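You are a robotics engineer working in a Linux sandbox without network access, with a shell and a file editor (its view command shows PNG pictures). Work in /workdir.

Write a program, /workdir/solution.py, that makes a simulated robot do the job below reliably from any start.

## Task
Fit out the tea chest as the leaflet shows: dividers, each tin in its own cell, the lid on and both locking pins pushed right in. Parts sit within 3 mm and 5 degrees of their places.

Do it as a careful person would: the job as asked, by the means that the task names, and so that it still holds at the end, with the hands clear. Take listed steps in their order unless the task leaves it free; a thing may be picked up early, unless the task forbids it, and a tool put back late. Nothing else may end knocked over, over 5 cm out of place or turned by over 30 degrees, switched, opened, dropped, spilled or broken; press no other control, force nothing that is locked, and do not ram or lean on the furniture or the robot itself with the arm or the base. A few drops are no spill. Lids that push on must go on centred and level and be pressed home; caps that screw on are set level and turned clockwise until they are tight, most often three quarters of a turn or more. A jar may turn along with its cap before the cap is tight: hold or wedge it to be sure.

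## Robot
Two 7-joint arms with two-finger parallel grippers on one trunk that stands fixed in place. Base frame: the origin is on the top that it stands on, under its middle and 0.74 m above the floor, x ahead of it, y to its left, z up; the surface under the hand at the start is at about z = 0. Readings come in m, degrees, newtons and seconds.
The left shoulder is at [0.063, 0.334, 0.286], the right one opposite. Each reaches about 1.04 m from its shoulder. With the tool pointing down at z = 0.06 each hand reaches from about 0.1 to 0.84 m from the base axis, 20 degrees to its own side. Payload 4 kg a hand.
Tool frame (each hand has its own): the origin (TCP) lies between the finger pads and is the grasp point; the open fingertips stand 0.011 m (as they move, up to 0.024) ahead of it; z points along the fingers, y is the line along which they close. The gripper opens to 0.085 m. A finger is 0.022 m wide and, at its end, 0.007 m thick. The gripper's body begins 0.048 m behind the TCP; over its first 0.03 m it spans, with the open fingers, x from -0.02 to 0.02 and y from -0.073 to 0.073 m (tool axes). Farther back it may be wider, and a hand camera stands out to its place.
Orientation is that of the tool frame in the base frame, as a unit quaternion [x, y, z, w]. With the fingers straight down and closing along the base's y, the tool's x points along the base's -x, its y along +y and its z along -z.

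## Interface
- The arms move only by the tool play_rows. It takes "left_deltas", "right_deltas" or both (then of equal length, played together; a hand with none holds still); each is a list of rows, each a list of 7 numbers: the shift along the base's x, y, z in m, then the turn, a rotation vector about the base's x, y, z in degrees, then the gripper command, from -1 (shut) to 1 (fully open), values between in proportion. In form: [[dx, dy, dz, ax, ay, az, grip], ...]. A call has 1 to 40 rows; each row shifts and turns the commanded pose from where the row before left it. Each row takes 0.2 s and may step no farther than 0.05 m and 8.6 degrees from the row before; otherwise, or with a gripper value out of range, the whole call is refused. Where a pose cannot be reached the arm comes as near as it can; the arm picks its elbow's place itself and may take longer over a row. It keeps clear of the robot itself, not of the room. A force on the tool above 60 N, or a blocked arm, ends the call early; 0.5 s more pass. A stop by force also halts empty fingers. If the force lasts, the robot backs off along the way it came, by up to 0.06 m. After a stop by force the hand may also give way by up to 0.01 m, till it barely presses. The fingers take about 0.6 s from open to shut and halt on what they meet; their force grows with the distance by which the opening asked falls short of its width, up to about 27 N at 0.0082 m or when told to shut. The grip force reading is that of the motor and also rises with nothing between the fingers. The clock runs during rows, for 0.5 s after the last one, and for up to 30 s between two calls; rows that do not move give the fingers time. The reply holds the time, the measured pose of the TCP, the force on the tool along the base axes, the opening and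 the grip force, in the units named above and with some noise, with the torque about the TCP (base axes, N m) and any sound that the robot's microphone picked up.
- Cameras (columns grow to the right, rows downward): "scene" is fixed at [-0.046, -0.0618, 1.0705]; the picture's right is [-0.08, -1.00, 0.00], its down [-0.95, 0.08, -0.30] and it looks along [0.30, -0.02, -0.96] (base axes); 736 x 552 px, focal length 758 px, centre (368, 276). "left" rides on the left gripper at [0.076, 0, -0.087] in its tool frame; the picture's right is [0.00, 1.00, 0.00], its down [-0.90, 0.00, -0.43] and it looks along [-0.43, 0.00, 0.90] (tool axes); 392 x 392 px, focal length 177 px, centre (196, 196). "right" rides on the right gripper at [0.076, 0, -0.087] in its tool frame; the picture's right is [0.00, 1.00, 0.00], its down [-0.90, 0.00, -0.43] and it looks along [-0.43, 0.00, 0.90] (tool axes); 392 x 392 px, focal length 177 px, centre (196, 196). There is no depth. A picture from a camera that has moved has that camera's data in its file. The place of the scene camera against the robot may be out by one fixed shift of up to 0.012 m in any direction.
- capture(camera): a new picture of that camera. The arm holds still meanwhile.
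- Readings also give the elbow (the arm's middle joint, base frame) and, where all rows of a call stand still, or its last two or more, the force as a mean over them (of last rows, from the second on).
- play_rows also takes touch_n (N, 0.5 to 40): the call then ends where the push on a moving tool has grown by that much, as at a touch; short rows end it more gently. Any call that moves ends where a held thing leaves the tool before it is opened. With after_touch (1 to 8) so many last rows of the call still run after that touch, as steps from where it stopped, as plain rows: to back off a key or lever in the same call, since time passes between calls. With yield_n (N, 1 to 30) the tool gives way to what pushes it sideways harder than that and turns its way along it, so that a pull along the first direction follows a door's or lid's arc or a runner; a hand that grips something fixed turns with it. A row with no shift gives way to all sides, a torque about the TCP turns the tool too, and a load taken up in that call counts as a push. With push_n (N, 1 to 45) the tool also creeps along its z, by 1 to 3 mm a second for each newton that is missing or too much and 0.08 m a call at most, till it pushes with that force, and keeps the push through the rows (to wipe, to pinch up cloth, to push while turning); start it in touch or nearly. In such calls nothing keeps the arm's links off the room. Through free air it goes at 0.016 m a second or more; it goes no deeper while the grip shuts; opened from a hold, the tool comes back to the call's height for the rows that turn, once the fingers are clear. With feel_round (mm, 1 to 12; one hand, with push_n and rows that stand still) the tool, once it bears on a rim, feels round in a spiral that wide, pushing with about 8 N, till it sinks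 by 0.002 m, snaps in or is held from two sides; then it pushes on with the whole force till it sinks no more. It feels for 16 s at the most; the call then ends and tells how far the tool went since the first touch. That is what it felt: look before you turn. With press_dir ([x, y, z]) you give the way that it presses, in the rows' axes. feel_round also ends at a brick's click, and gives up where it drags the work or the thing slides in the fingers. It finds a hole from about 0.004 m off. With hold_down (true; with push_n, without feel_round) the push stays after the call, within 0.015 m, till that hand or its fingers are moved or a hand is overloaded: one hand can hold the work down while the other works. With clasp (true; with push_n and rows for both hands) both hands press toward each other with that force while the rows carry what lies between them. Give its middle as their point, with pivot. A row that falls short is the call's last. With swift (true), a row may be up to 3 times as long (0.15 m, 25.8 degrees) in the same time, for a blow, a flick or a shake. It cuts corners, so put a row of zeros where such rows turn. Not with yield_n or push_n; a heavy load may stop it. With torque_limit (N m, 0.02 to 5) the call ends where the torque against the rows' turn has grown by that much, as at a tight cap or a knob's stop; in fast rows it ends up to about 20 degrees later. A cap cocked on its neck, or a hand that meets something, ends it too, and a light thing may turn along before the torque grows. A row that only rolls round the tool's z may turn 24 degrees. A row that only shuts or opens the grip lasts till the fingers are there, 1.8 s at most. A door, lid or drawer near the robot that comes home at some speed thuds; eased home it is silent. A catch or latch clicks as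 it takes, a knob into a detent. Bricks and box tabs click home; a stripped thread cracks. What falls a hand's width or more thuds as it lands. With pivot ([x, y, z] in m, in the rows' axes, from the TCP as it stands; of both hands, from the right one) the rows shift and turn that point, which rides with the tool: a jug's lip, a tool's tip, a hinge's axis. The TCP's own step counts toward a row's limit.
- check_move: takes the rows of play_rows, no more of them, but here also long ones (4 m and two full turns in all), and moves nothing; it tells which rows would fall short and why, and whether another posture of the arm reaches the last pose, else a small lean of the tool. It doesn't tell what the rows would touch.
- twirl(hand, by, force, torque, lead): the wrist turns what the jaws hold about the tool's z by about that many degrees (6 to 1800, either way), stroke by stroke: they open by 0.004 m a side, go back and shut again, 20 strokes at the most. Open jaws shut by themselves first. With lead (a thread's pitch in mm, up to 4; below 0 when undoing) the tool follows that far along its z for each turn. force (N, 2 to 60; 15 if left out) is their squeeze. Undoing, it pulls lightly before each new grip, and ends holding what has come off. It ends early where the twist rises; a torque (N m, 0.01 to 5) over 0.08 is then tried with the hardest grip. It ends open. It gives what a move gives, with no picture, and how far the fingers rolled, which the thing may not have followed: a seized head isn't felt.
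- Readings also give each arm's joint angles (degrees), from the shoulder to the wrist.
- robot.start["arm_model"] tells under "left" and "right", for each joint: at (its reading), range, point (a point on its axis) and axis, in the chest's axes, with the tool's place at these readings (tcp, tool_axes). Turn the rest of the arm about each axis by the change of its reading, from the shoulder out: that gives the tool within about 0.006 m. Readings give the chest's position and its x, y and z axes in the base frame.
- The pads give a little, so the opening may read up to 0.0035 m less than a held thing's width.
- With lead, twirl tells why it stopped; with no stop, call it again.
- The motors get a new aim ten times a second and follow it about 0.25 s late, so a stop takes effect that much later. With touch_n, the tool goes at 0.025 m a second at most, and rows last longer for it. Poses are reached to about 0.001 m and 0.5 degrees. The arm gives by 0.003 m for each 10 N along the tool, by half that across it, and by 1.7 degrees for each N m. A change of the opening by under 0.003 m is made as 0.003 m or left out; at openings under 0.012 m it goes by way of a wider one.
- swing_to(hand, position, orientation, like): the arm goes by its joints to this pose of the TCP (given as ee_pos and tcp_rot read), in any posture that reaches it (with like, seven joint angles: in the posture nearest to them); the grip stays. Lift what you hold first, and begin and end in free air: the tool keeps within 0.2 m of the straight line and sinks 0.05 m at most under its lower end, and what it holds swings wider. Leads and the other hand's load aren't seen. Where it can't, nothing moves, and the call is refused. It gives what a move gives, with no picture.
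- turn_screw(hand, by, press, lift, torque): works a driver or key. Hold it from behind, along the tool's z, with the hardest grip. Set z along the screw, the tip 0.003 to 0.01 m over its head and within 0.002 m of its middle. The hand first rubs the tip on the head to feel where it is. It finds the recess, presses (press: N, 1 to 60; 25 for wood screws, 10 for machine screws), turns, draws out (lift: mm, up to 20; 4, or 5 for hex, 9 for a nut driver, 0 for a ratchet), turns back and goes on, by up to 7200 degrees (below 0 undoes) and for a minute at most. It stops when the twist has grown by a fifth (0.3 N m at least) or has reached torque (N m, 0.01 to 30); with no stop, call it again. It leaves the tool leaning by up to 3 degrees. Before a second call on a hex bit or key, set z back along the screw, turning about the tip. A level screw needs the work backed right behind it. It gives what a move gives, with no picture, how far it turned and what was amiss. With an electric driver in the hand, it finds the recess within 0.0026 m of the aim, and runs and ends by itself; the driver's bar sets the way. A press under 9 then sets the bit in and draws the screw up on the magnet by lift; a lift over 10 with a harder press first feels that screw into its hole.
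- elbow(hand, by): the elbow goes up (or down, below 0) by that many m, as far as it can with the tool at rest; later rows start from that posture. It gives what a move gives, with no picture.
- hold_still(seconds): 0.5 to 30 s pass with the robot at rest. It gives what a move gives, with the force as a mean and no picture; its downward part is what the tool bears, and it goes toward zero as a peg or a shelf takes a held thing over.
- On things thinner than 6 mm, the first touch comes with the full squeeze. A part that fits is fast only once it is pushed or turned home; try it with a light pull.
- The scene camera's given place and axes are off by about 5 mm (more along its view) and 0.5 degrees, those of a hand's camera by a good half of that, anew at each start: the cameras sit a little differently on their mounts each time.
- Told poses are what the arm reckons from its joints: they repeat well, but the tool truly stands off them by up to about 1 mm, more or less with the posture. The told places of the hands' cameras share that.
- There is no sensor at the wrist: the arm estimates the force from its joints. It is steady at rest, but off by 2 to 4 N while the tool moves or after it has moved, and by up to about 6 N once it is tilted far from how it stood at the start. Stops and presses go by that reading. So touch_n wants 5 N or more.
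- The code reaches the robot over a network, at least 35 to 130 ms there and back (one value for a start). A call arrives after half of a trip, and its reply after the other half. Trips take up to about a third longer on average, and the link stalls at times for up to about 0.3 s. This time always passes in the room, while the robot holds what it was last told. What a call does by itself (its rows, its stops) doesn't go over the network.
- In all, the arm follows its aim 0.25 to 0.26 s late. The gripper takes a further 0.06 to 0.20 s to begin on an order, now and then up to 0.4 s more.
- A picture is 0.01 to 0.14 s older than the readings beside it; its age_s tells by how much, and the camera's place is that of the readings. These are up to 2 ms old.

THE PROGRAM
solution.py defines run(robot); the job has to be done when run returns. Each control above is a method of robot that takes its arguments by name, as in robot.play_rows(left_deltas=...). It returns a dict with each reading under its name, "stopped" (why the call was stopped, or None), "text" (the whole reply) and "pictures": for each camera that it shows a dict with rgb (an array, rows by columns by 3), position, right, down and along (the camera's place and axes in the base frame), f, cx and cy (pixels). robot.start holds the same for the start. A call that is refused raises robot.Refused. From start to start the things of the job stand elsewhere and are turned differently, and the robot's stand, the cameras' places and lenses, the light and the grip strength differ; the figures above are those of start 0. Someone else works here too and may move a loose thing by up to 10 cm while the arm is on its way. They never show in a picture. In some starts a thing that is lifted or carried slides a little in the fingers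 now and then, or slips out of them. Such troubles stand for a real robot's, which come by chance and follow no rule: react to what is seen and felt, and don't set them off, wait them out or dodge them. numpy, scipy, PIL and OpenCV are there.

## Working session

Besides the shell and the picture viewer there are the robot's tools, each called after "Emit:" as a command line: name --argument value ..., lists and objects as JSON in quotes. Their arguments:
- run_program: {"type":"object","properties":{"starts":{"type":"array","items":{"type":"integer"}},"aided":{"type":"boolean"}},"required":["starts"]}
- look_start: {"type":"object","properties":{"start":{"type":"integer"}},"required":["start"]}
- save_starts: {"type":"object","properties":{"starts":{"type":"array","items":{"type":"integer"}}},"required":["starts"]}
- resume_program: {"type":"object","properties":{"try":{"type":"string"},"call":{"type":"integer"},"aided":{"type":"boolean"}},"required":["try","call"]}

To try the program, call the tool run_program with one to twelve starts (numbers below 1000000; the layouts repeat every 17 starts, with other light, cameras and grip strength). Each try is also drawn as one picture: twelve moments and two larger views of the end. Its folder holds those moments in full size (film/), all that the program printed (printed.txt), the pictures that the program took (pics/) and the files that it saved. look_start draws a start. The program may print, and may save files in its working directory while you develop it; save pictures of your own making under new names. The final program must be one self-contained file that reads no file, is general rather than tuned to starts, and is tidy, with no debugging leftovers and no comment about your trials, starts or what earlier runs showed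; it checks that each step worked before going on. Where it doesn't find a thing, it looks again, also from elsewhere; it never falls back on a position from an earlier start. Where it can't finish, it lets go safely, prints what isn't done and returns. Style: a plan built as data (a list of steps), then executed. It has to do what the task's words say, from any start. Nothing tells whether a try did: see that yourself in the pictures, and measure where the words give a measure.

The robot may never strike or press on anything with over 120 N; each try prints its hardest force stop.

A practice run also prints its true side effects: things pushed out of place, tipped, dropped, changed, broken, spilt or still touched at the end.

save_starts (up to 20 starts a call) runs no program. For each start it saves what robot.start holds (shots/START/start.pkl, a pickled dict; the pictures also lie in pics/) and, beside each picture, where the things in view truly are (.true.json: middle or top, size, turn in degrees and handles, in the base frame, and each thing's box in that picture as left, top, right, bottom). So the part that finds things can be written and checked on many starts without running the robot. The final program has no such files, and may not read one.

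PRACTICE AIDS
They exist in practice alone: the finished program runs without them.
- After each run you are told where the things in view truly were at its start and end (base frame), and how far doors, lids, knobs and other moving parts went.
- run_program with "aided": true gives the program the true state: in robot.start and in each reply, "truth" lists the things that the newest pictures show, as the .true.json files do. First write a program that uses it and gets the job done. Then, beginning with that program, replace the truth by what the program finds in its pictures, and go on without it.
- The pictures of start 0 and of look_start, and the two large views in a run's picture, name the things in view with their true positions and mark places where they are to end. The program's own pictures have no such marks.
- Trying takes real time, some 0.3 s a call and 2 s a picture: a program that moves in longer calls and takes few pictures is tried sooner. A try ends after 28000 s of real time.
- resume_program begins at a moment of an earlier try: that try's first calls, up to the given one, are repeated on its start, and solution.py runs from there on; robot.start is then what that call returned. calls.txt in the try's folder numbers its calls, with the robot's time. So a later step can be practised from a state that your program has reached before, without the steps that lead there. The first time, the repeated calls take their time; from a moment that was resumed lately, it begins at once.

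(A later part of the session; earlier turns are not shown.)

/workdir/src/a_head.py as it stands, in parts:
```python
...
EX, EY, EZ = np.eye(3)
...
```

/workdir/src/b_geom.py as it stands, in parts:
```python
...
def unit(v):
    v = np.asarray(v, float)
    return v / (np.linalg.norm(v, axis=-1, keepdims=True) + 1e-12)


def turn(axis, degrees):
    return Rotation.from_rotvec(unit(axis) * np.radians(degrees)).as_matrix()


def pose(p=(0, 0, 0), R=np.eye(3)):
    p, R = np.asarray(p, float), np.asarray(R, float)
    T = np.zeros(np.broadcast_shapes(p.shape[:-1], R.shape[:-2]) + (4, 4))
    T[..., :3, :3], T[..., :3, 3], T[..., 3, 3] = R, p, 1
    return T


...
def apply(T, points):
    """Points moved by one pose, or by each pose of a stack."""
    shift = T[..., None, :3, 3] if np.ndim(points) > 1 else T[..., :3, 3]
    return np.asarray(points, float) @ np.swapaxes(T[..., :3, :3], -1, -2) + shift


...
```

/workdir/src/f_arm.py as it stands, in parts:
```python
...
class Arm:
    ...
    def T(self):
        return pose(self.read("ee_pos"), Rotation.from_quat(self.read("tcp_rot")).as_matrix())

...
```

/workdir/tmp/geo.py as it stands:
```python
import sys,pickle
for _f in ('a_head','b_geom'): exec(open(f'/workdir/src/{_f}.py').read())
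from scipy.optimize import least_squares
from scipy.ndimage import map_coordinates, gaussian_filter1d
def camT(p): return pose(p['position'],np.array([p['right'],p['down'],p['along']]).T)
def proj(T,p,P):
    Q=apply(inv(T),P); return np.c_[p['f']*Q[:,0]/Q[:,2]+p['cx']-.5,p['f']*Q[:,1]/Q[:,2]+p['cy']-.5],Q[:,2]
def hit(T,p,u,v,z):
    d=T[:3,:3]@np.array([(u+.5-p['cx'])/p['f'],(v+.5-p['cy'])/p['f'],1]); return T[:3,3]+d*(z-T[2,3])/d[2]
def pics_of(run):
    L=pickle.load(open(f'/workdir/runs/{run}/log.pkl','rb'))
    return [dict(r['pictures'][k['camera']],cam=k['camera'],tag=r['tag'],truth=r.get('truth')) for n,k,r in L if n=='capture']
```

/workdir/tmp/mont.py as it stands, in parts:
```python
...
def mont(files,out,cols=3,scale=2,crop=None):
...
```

Emit:
resume_program --try "007_start0" --call 219 --aided true

```text
start 0: the program ran to its end; ended at 323 s after 54 calls; force stops 0; side effects: none; picture: runs/009_start0/film.png
truly, at the start (base frame, m): long divider middle [0.213, -0.365, 0.029], turned -89.0 degrees; short divider middle [0.303, -0.364, 0.029], turned -89.0 degrees; long divider middle [0.258, -0.364, 0.029], turned -89.0 degrees; short divider middle [0.348, -0.363, 0.029], turned -89.0 degrees; red tea tin middle [0.379, -0.479, 0.041], turned -53.0 degrees; blue tea tin middle [0.3, 0.005, 0.019], turned 2.0 degrees; yellow tea tin middle [0.309, -0.477, 0.041], turned 170.0 degrees; green tea tin middle [0.116, 0.064, 0.032], turned -15.0 degrees; black tea tin middle [0.068, -0.452, 0.032], turned 83.0 degrees; orange tea tin middle [0.065, 0.132, 0.032], turned 180.0 degrees; purple tea tin middle [0.421, 0.071, 0.041], turned -88.0 degrees; white tea tin middle [0.085, 0.225, 0.032], turned -60.0 degrees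; pink tea tin middle [0.356, 0.069, 0.041], turned -88.0 degrees; chest lid middle [0.356, 0.214, 0.044], turned -88.0 degrees; locking pin middle [0.403, -0.33, 0.019], turned 91.0 degrees; locking pin middle [0.404, -0.388, 0.019], turned -89.0 degrees
truly, at the end (base frame, m): blue tea tin middle [0.3, 0.005, 0.019], turned 2.0 degrees; green tea tin middle [0.116, 0.064, 0.032], turned -15.0 degrees; black tea tin middle [0.068, -0.452, 0.032], turned 83.0 degrees; orange tea tin middle [0.065, 0.132, 0.032], turned 180.0 degrees; purple tea tin middle [0.421, 0.071, 0.041], turned -88.0 degrees; white tea tin middle [0.085, 0.225, 0.032], turned -60.0 degrees; pink tea tin middle [0.356, 0.069, 0.041], turned -88.0 degrees; chest lid middle [0.284, -0.124, 0.075], turned -90.0 degrees; locking pin middle [0.403, -0.33, 0.019], turned 91.0 degrees; locking pin middle [0.284, -0.22, 0.048], turned -90.0 degrees; tea chest middle [0.284, -0.125, 0.029], turned -90.0 degrees; cutting board middle [0.309, -0.409, 0.011], turned -89.0 degrees; leaflet middle [0.568, -0.093, 0.133], turned -90.0 degrees; cutting board middle [0.317, 0.173, 0.005], turned -88.0 degrees
   [11] stopped: stopped in row 8 (right hand): the force on the tool changed by as much as was asked; the commanded pose now lies on the row's line, as far along as the tool go
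ok
```

```bash
cd /workdir; cat runs/009_start0/dev.txt;  python3 - <<'E'
import sys; sys.path.insert(0,'tmp')
from geo import *; from mont import mont
P=pics_of('009_start0'); g=lambda im:(255*(im/255.)**.6).astype(np.uint8)
mont([g(p['rgb'][170:330,100:290]) for p in P],'tmp/a.png',5,2)
E
```

```text
[11] t=292.9 touch [ 404.  -400.4   40.1] ('err', array([0.43, 0.1 , 1.3 ]), np.float64(0.19)) F [0.  2.3 1.1] M [-0.34 -0.03  0.16] gap 0.0182 gf 0.1 stopped in row 8 (right hand): the force on the tool changed by as much as was asked; the commanded pose now lies on the row's line, as far along as the tool got []
[12] t=293.6 up [ 403.5 -400.2   41.3] ('err', array([-0.07,  0.3 ,  2.5 ]), np.float64(0.19)) F [-0.5  2.5  0.1] M [-0.25 -0.04  0.06] gap 0.0182 gf 0.1 None []
[13] t=294.8 grip [ 403.5 -400.2   41.4] ('err', array([-0.07,  0.3 ,  2.6 ]), np.float64(0.19)) F [-0.5  2.6  0.3] M [-0.25 -0.05  0.05] gap 0.0116 gf 26.8 None []
[15] t=296.2 lift [ 404.1 -400.2   51.8]  F [-0.9  0.9 -1.1] M [-0.09 -0.22  0.03] gap 0.0116 gf 26.7 None []
[27] t=307.1 front [ 284.  -248.9   70.3] ('err', array([  0.87, -16.7 ,   0.1 ]), np.float64(0.35)) F [-0.1  1.3 -1.1] M [-0.39 -0.06 -0.01] gap 0.0116 gf 26.9 None []
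[29] t=308.2 in [ 284.  -247.    70.2] ('err', array([  0.87, -14.8 ,   0.  ]), np.float64(0.35)) F [-0.4  1.2 -0.7] M [-0.25  0.    0.06] gap 0.0116 gf 26.2 None []
[31] t=309.3 in [ 283.2 -244.8   70.2] ('err', array([  0.07, -12.6 ,   0.  ]), np.float64(0.35)) F [-0.5  1.4 -1.4] M [-0.34 -0.13  0.04] gap 0.0116 gf 26.7 None []
[33] t=310.4 in [ 283.3 -243.4   70.7] ('err', array([  0.17, -11.2 ,   0.5 ]), np.float64(0.35)) F [-1.   0.1 -1. ] M [-0.27 -0.3   0.01] gap 0.0116 gf 26.5 None []
[35] t=311.4 in [ 283.3 -242.6   71. ] ('err', array([  0.17, -10.4 ,   0.8 ]), np.float64(0.57)) F [-0.9 -5.   1.9] M [-0.27 -0.29 -0.05] gap 0.0116 gf 27.1 None []
[37] t=312.4 in [ 283.8 -238.3   71. ] ('err', array([ 0.67, -6.1 ,  0.8 ]), np.float64(0.33)) F [-0.6  0.7  3.1] M [-0.01 -0.16  0.1 ] gap 0.0116 gf 27.4 None []
[39] t=313.5 in [ 284.1 -236.7   71.3] ('err', array([ 0.97, -4.5 ,  1.1 ]), np.float64(0.33)) F [-0.1  1.   3.1] M [-0.13 -0.06  0.09] gap 0.0116 gf 27.3 None []
[41] t=314.5 in [ 284.  -235.    71.2] ('err', array([ 0.87, -2.8 ,  1.  ]), np.float64(0.33)) F [-0.4  0.8  2.6] M [-0.15 -0.17  0.09] gap 0.0116 gf 27.0 None []
[43] t=315.5 in [ 284.  -233.2   71.1] ('err', array([ 0.87, -1.  ,  0.9 ]), np.float64(0.33)) F [-1.1  1.3  2.8] M [-0.35 -0.34  0.05] gap 0.0116 gf 26.8 None []
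[45] t=316.5 in [ 284.  -231.    71.1] ('err', array([0.87, 1.2 , 0.9 ]), np.float64(0.33)) F [-0.5  0.5  3.4] M [-0.35 -0.13  0.11] gap 0.0116 gf 26.8 None []
```

View /workdir/tmp/a.png

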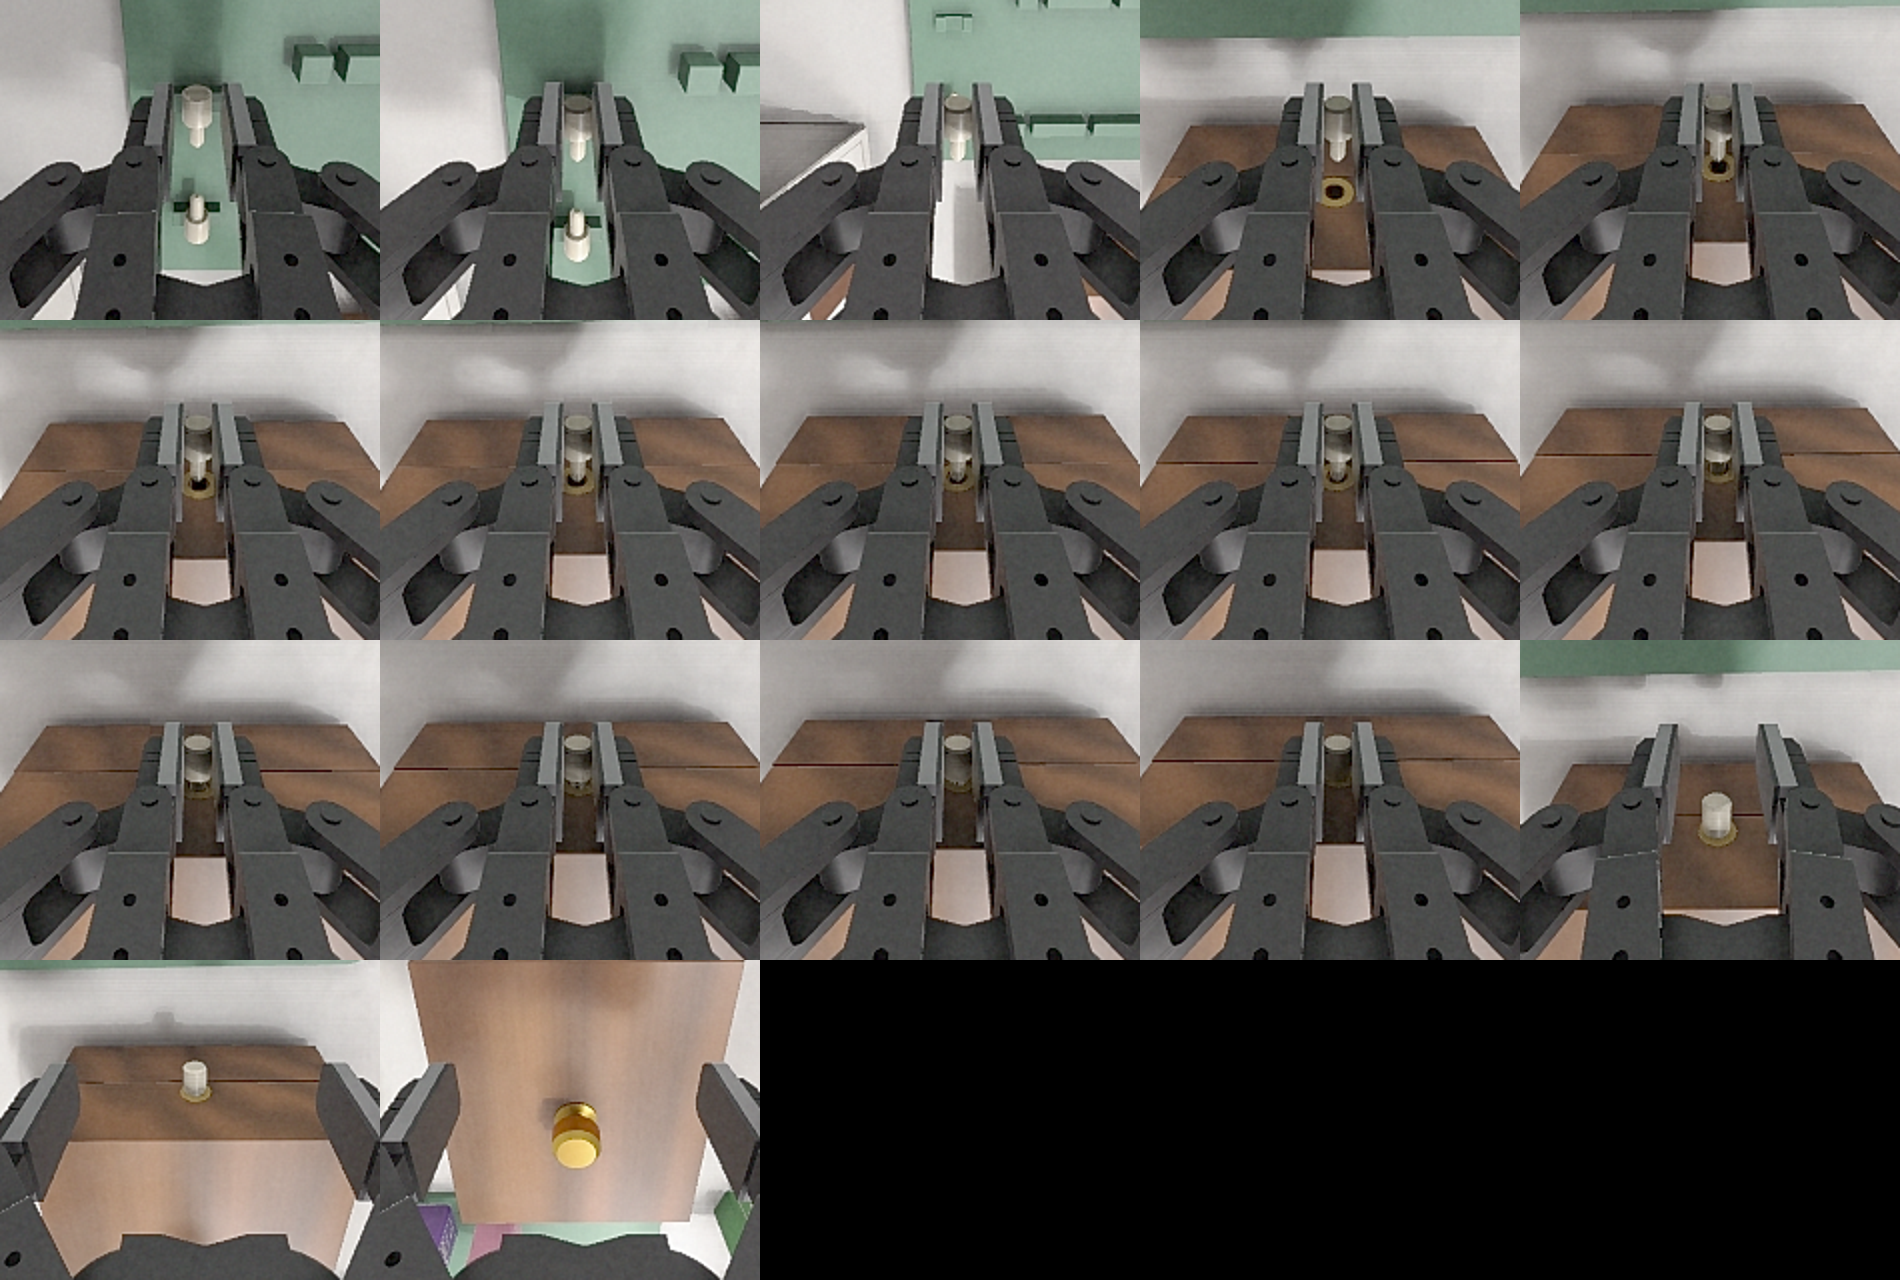

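```bash
cd /workdir
cat > tmp/col.py <<'E'
from geo import *
runs=['004_start0']+[f'005_start{i}' for i in (1,2,4,6,8,10,13,16)]
np.set_printoptions(precision=2,suppress=True,linewidth=200)
for run in runs:
    P=[p for p in pics_of(run) if p['cam']!='scene']; out={}
    for cam in ('left','right'):
        W=[];N=[]
        for p in P:
            if p['cam']!=cam: continue
            im=cv2.GaussianBlur(p['rgb'].astype(np.float32),(0,0),1); v=im.max(2); s=1-im.min(2)/(v+1)
            k=(s<.2)&(v>90)&(v<250); W.append(np.r_[np.median(im[k]/im[k].mean(1,keepdims=True),0),np.median(v[k]),np.percentile(v,85)])
            g=cv2.GaussianBlur(p['rgb'].astype(np.float32),(0,0),.8); N.append(np.median(np.sqrt((cv2.Sobel(g,-1,1,0,ksize=1)**2).mean(2))/2))
        W=np.array(W); print(run,cam,'wb',np.median(W[:,:3],0),'sd',W[:,:3].std(0).max().round(3),'tab',np.percentile(W[:,3],[0,50,100]),'noise',np.median(N).round(2))
        wb=np.median(W[:,:3],0)
        for p,w in zip([p for p in P if p['cam']==cam],W):
            im=cv2.GaussianBlur(p['rgb'].astype(np.float32),(0,0),1)/wb/w[3]; hsv=cv2.cvtColor(im.astype(np.float32),cv2.COLOR_RGB2HSV); T=camT(p)
            for t in p['truth']:
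                if t.get('tilt') or not any(k in t['name'] for k in ('tin','lid')) or 'cutting' in t['name']: continue
                if p['tag'][0]!='close' or p['tag'][1]!=t['name']: continue
                O=pose(t['centre'],turn(EZ,t['yaw'])); h=np.array(t['size'])/2
                if 'lid' in t['name']: O[2,3]=.03; h[2]=.02
                for ax in range(3):
                    for sg in (1,-1):
                        n=O[:3,ax]*sg
                        if n@unit(T[:3,3]-O[:3,3]-n*h[ax])<.3: continue
                        q=np.random.uniform(-.7,.7,(150,3)); q[:,ax]=sg; uv,z=proj(T,p,apply(O,q*h)); ok=(uv>0).all(1)&(uv[:,0]<391)&(uv[:,1]<215); uv=uv[ok].astype(int)
                        if len(uv)>50: out.setdefault((t['name'].split()[0],'top' if ax==2 else 'side'),[]).append(np.median(np.c_[(hsv[uv[:,1],uv[:,0],0]+60)%360-60,hsv[uv[:,1],uv[:,0],1:]],0))
    pickle.dump(out,open(f'/tmp/col_{run}.pkl','wb'))
A={}
for run in runs:
    for k,v in pickle.load(open(f'/tmp/col_{run}.pkl','rb')).items(): A.setdefault(k,[]).extend(v)
for k in sorted(A): a=np.array(A[k]); print(k,len(a),*[np.percentile(a[:,i],[0,10,50,90,100]) for i in range(3)])
E
python3 tmp/col.py
```

```text
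004_start0 left wb [1.02 1.   0.98] sd 0.003 tab [142.83 159.6  188.35] noise 0.95
004_start0 right wb [1.03 1.   0.97] sd 0.002 tab [124.18 149.05 169.66] noise 0.76
005_start1 left wb [1.05 1.   0.94] sd 0.005 tab [142.94 163.91 187.41] noise 0.73
005_start1 right wb [1.07 1.   0.94] sd 0.003 tab [132.45 144.74 172.97] noise 0.66
005_start2 left wb [1.1  0.99 0.91] sd 0.003 tab [146.72 168.77 218.73] noise 0.56
005_start2 right wb [1.05 1.   0.95] sd 0.003 tab [117.8  136.88 151.43] noise 0.66
005_start4 left wb [1.06 1.01 0.93] sd 0.002 tab [127.66 146.36 166.7 ] noise 0.51
005_start4 right wb [1.05 1.   0.95] sd 0.009 tab [113.36 131.64 144.96] noise 0.63
005_start6 left wb [1.06 0.99 0.95] sd 0.007 tab [141.66 159.4  216.32] noise 0.53
005_start6 right wb [1.06 0.99 0.95] sd 0.003 tab [138.79 153.8  169.55] noise 0.56
005_start8 left wb [1.03 1.01 0.97] sd 0.006 tab [116.64 142.77 162.66] noise 0.9
005_start8 right wb [1.03 1.01 0.96] sd 0.005 tab [121.92 132.62 158.27] noise 0.84
005_start10 left wb [1.02 1.02 0.95] sd 0.005 tab [147.77 184.14 226.52] noise 0.75
005_start10 right wb [1.09 1.   0.92] sd 0.004 tab [137.65 167.97 185.14] noise 0.84
005_start13 left wb [1.08 0.98 0.94] sd 0.004 tab [154.84 179.39 206.31] noise 0.7
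005_start13 right wb [1.   0.99 1.01] sd 0.003 tab [117.99 143.92 155.67] noise 0.61
005_start16 left wb [1.08 1.02 0.9 ] sd 0.003 tab [143.19 171.13 198.8 ] noise 0.87
005_start16 right wb [1.06 1.02 0.92] sd 0.002 tab [144.41 165.39 188.85] noise 0.58
('black', 'side') 12 [ 28.76  29.78  91.58 134.7  227.78] [0.02 0.02 0.09 0.2  0.31] [0.09 0.17 0.25 0.41 0.42]
('black', 'top') 18 [ 43.72  43.86 217.27 241.36 271.1 ] [0.05 0.05 0.06 0.09 0.1 ] [0.16 0.2  0.28 0.59 0.8 ]
('blue', 'side') 12 [215.72 216.99 220.82 224.85 226.45] [0.36 0.46 0.53 0.76 0.78] [0.41 0.43 0.49 0.73 1.  ]
('blue', 'top') 21 [221.35 221.71 222.52 223.12 224.9 ] [0.39 0.51 0.66 0.7  0.71] [0.61 0.74 0.85 0.97 1.14]
('chest', 'top') 27 [20.77 21.43 22.32 23.46 24.49] [0.35 0.41 0.51 0.56 0.57] [0.47 0.52 0.57 0.66 0.72]
('green', 'side') 9 [ 99.14 101.43 107.92 121.31 125.01] [0.29 0.32 0.4  0.58 0.6 ] [0.29 0.3  0.38 0.62 0.78]
('green', 'top') 17 [114.71 116.05 117.28 119.78 120.48] [0.39 0.45 0.47 0.52 0.56] [0.47 0.54 0.64 0.72 0.75]
('orange', 'side') 12 [17.99 18.62 21.28 24.43 24.62] [0.58 0.6  0.68 0.77 0.78] [0.39 0.41 0.54 0.73 1.06]
('orange', 'top') 18 [16.33 18.02 22.85 24.51 24.84] [0.39 0.45 0.75 0.83 0.86] [0.79 0.83 1.03 1.21 1.39]
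('pink', 'side') 14 [-23.72 -23.51 -18.42 -14.52 -11.69] [0.29 0.35 0.4  0.42 0.44] [0.27 0.33 0.56 0.73 0.75]
('pink', 'top') 21 [-25.49 -24.87 -23.88 -23.   -22.63] [0.28 0.31 0.37 0.37 0.38] [0.91 0.99 1.13 1.25 1.31]
('purple', 'side') 14 [260.11 264.85 270.08 276.3  277.35] [0.24 0.27 0.36 0.53 0.61] [0.24 0.32 0.43 0.5  0.56]
('purple', 'top') 21 [262.92 266.54 268.27 269.06 269.86] [0.26 0.33 0.53 0.58 0.61] [0.64 0.64 0.74 0.9  0.94]
('red', 'side') 11 [ 1.7   3.27  7.88 10.11 10.33] [0.51 0.52 0.63 0.72 0.73] [0.43 0.48 0.59 0.77 0.82]
('red', 'top') 21 [-2.46  0.46  1.9   2.68  2.74] [0.3  0.42 0.7  0.75 0.76] [0.73 0.75 0.88 1.   1.09]
('white', 'side') 19 [ 21.25  30.99  44.33  78.75 112.82] [0.01 0.03 0.05 0.12 0.19] [0.49 0.55 0.7  1.1  1.27]
('white', 'top') 24 [ 27.29  28.36  91.03 205.4  220.79] [0.01 0.01 0.02 0.03 0.03] [0.9  0.96 1.04 1.24 1.76]
('yellow', 'side') 14 [43.32 45.82 46.96 49.53 49.7 ] [0.75 0.78 0.84 0.91 0.92] [0.47 0.52 0.77 1.11 1.19]
('yellow', 'top') 24 [45.75 46.71 47.55 48.25 48.34] [0.65 0.72 0.79 0.83 0.84] [0.93 0.98 1.1  1.26 1.27]
```

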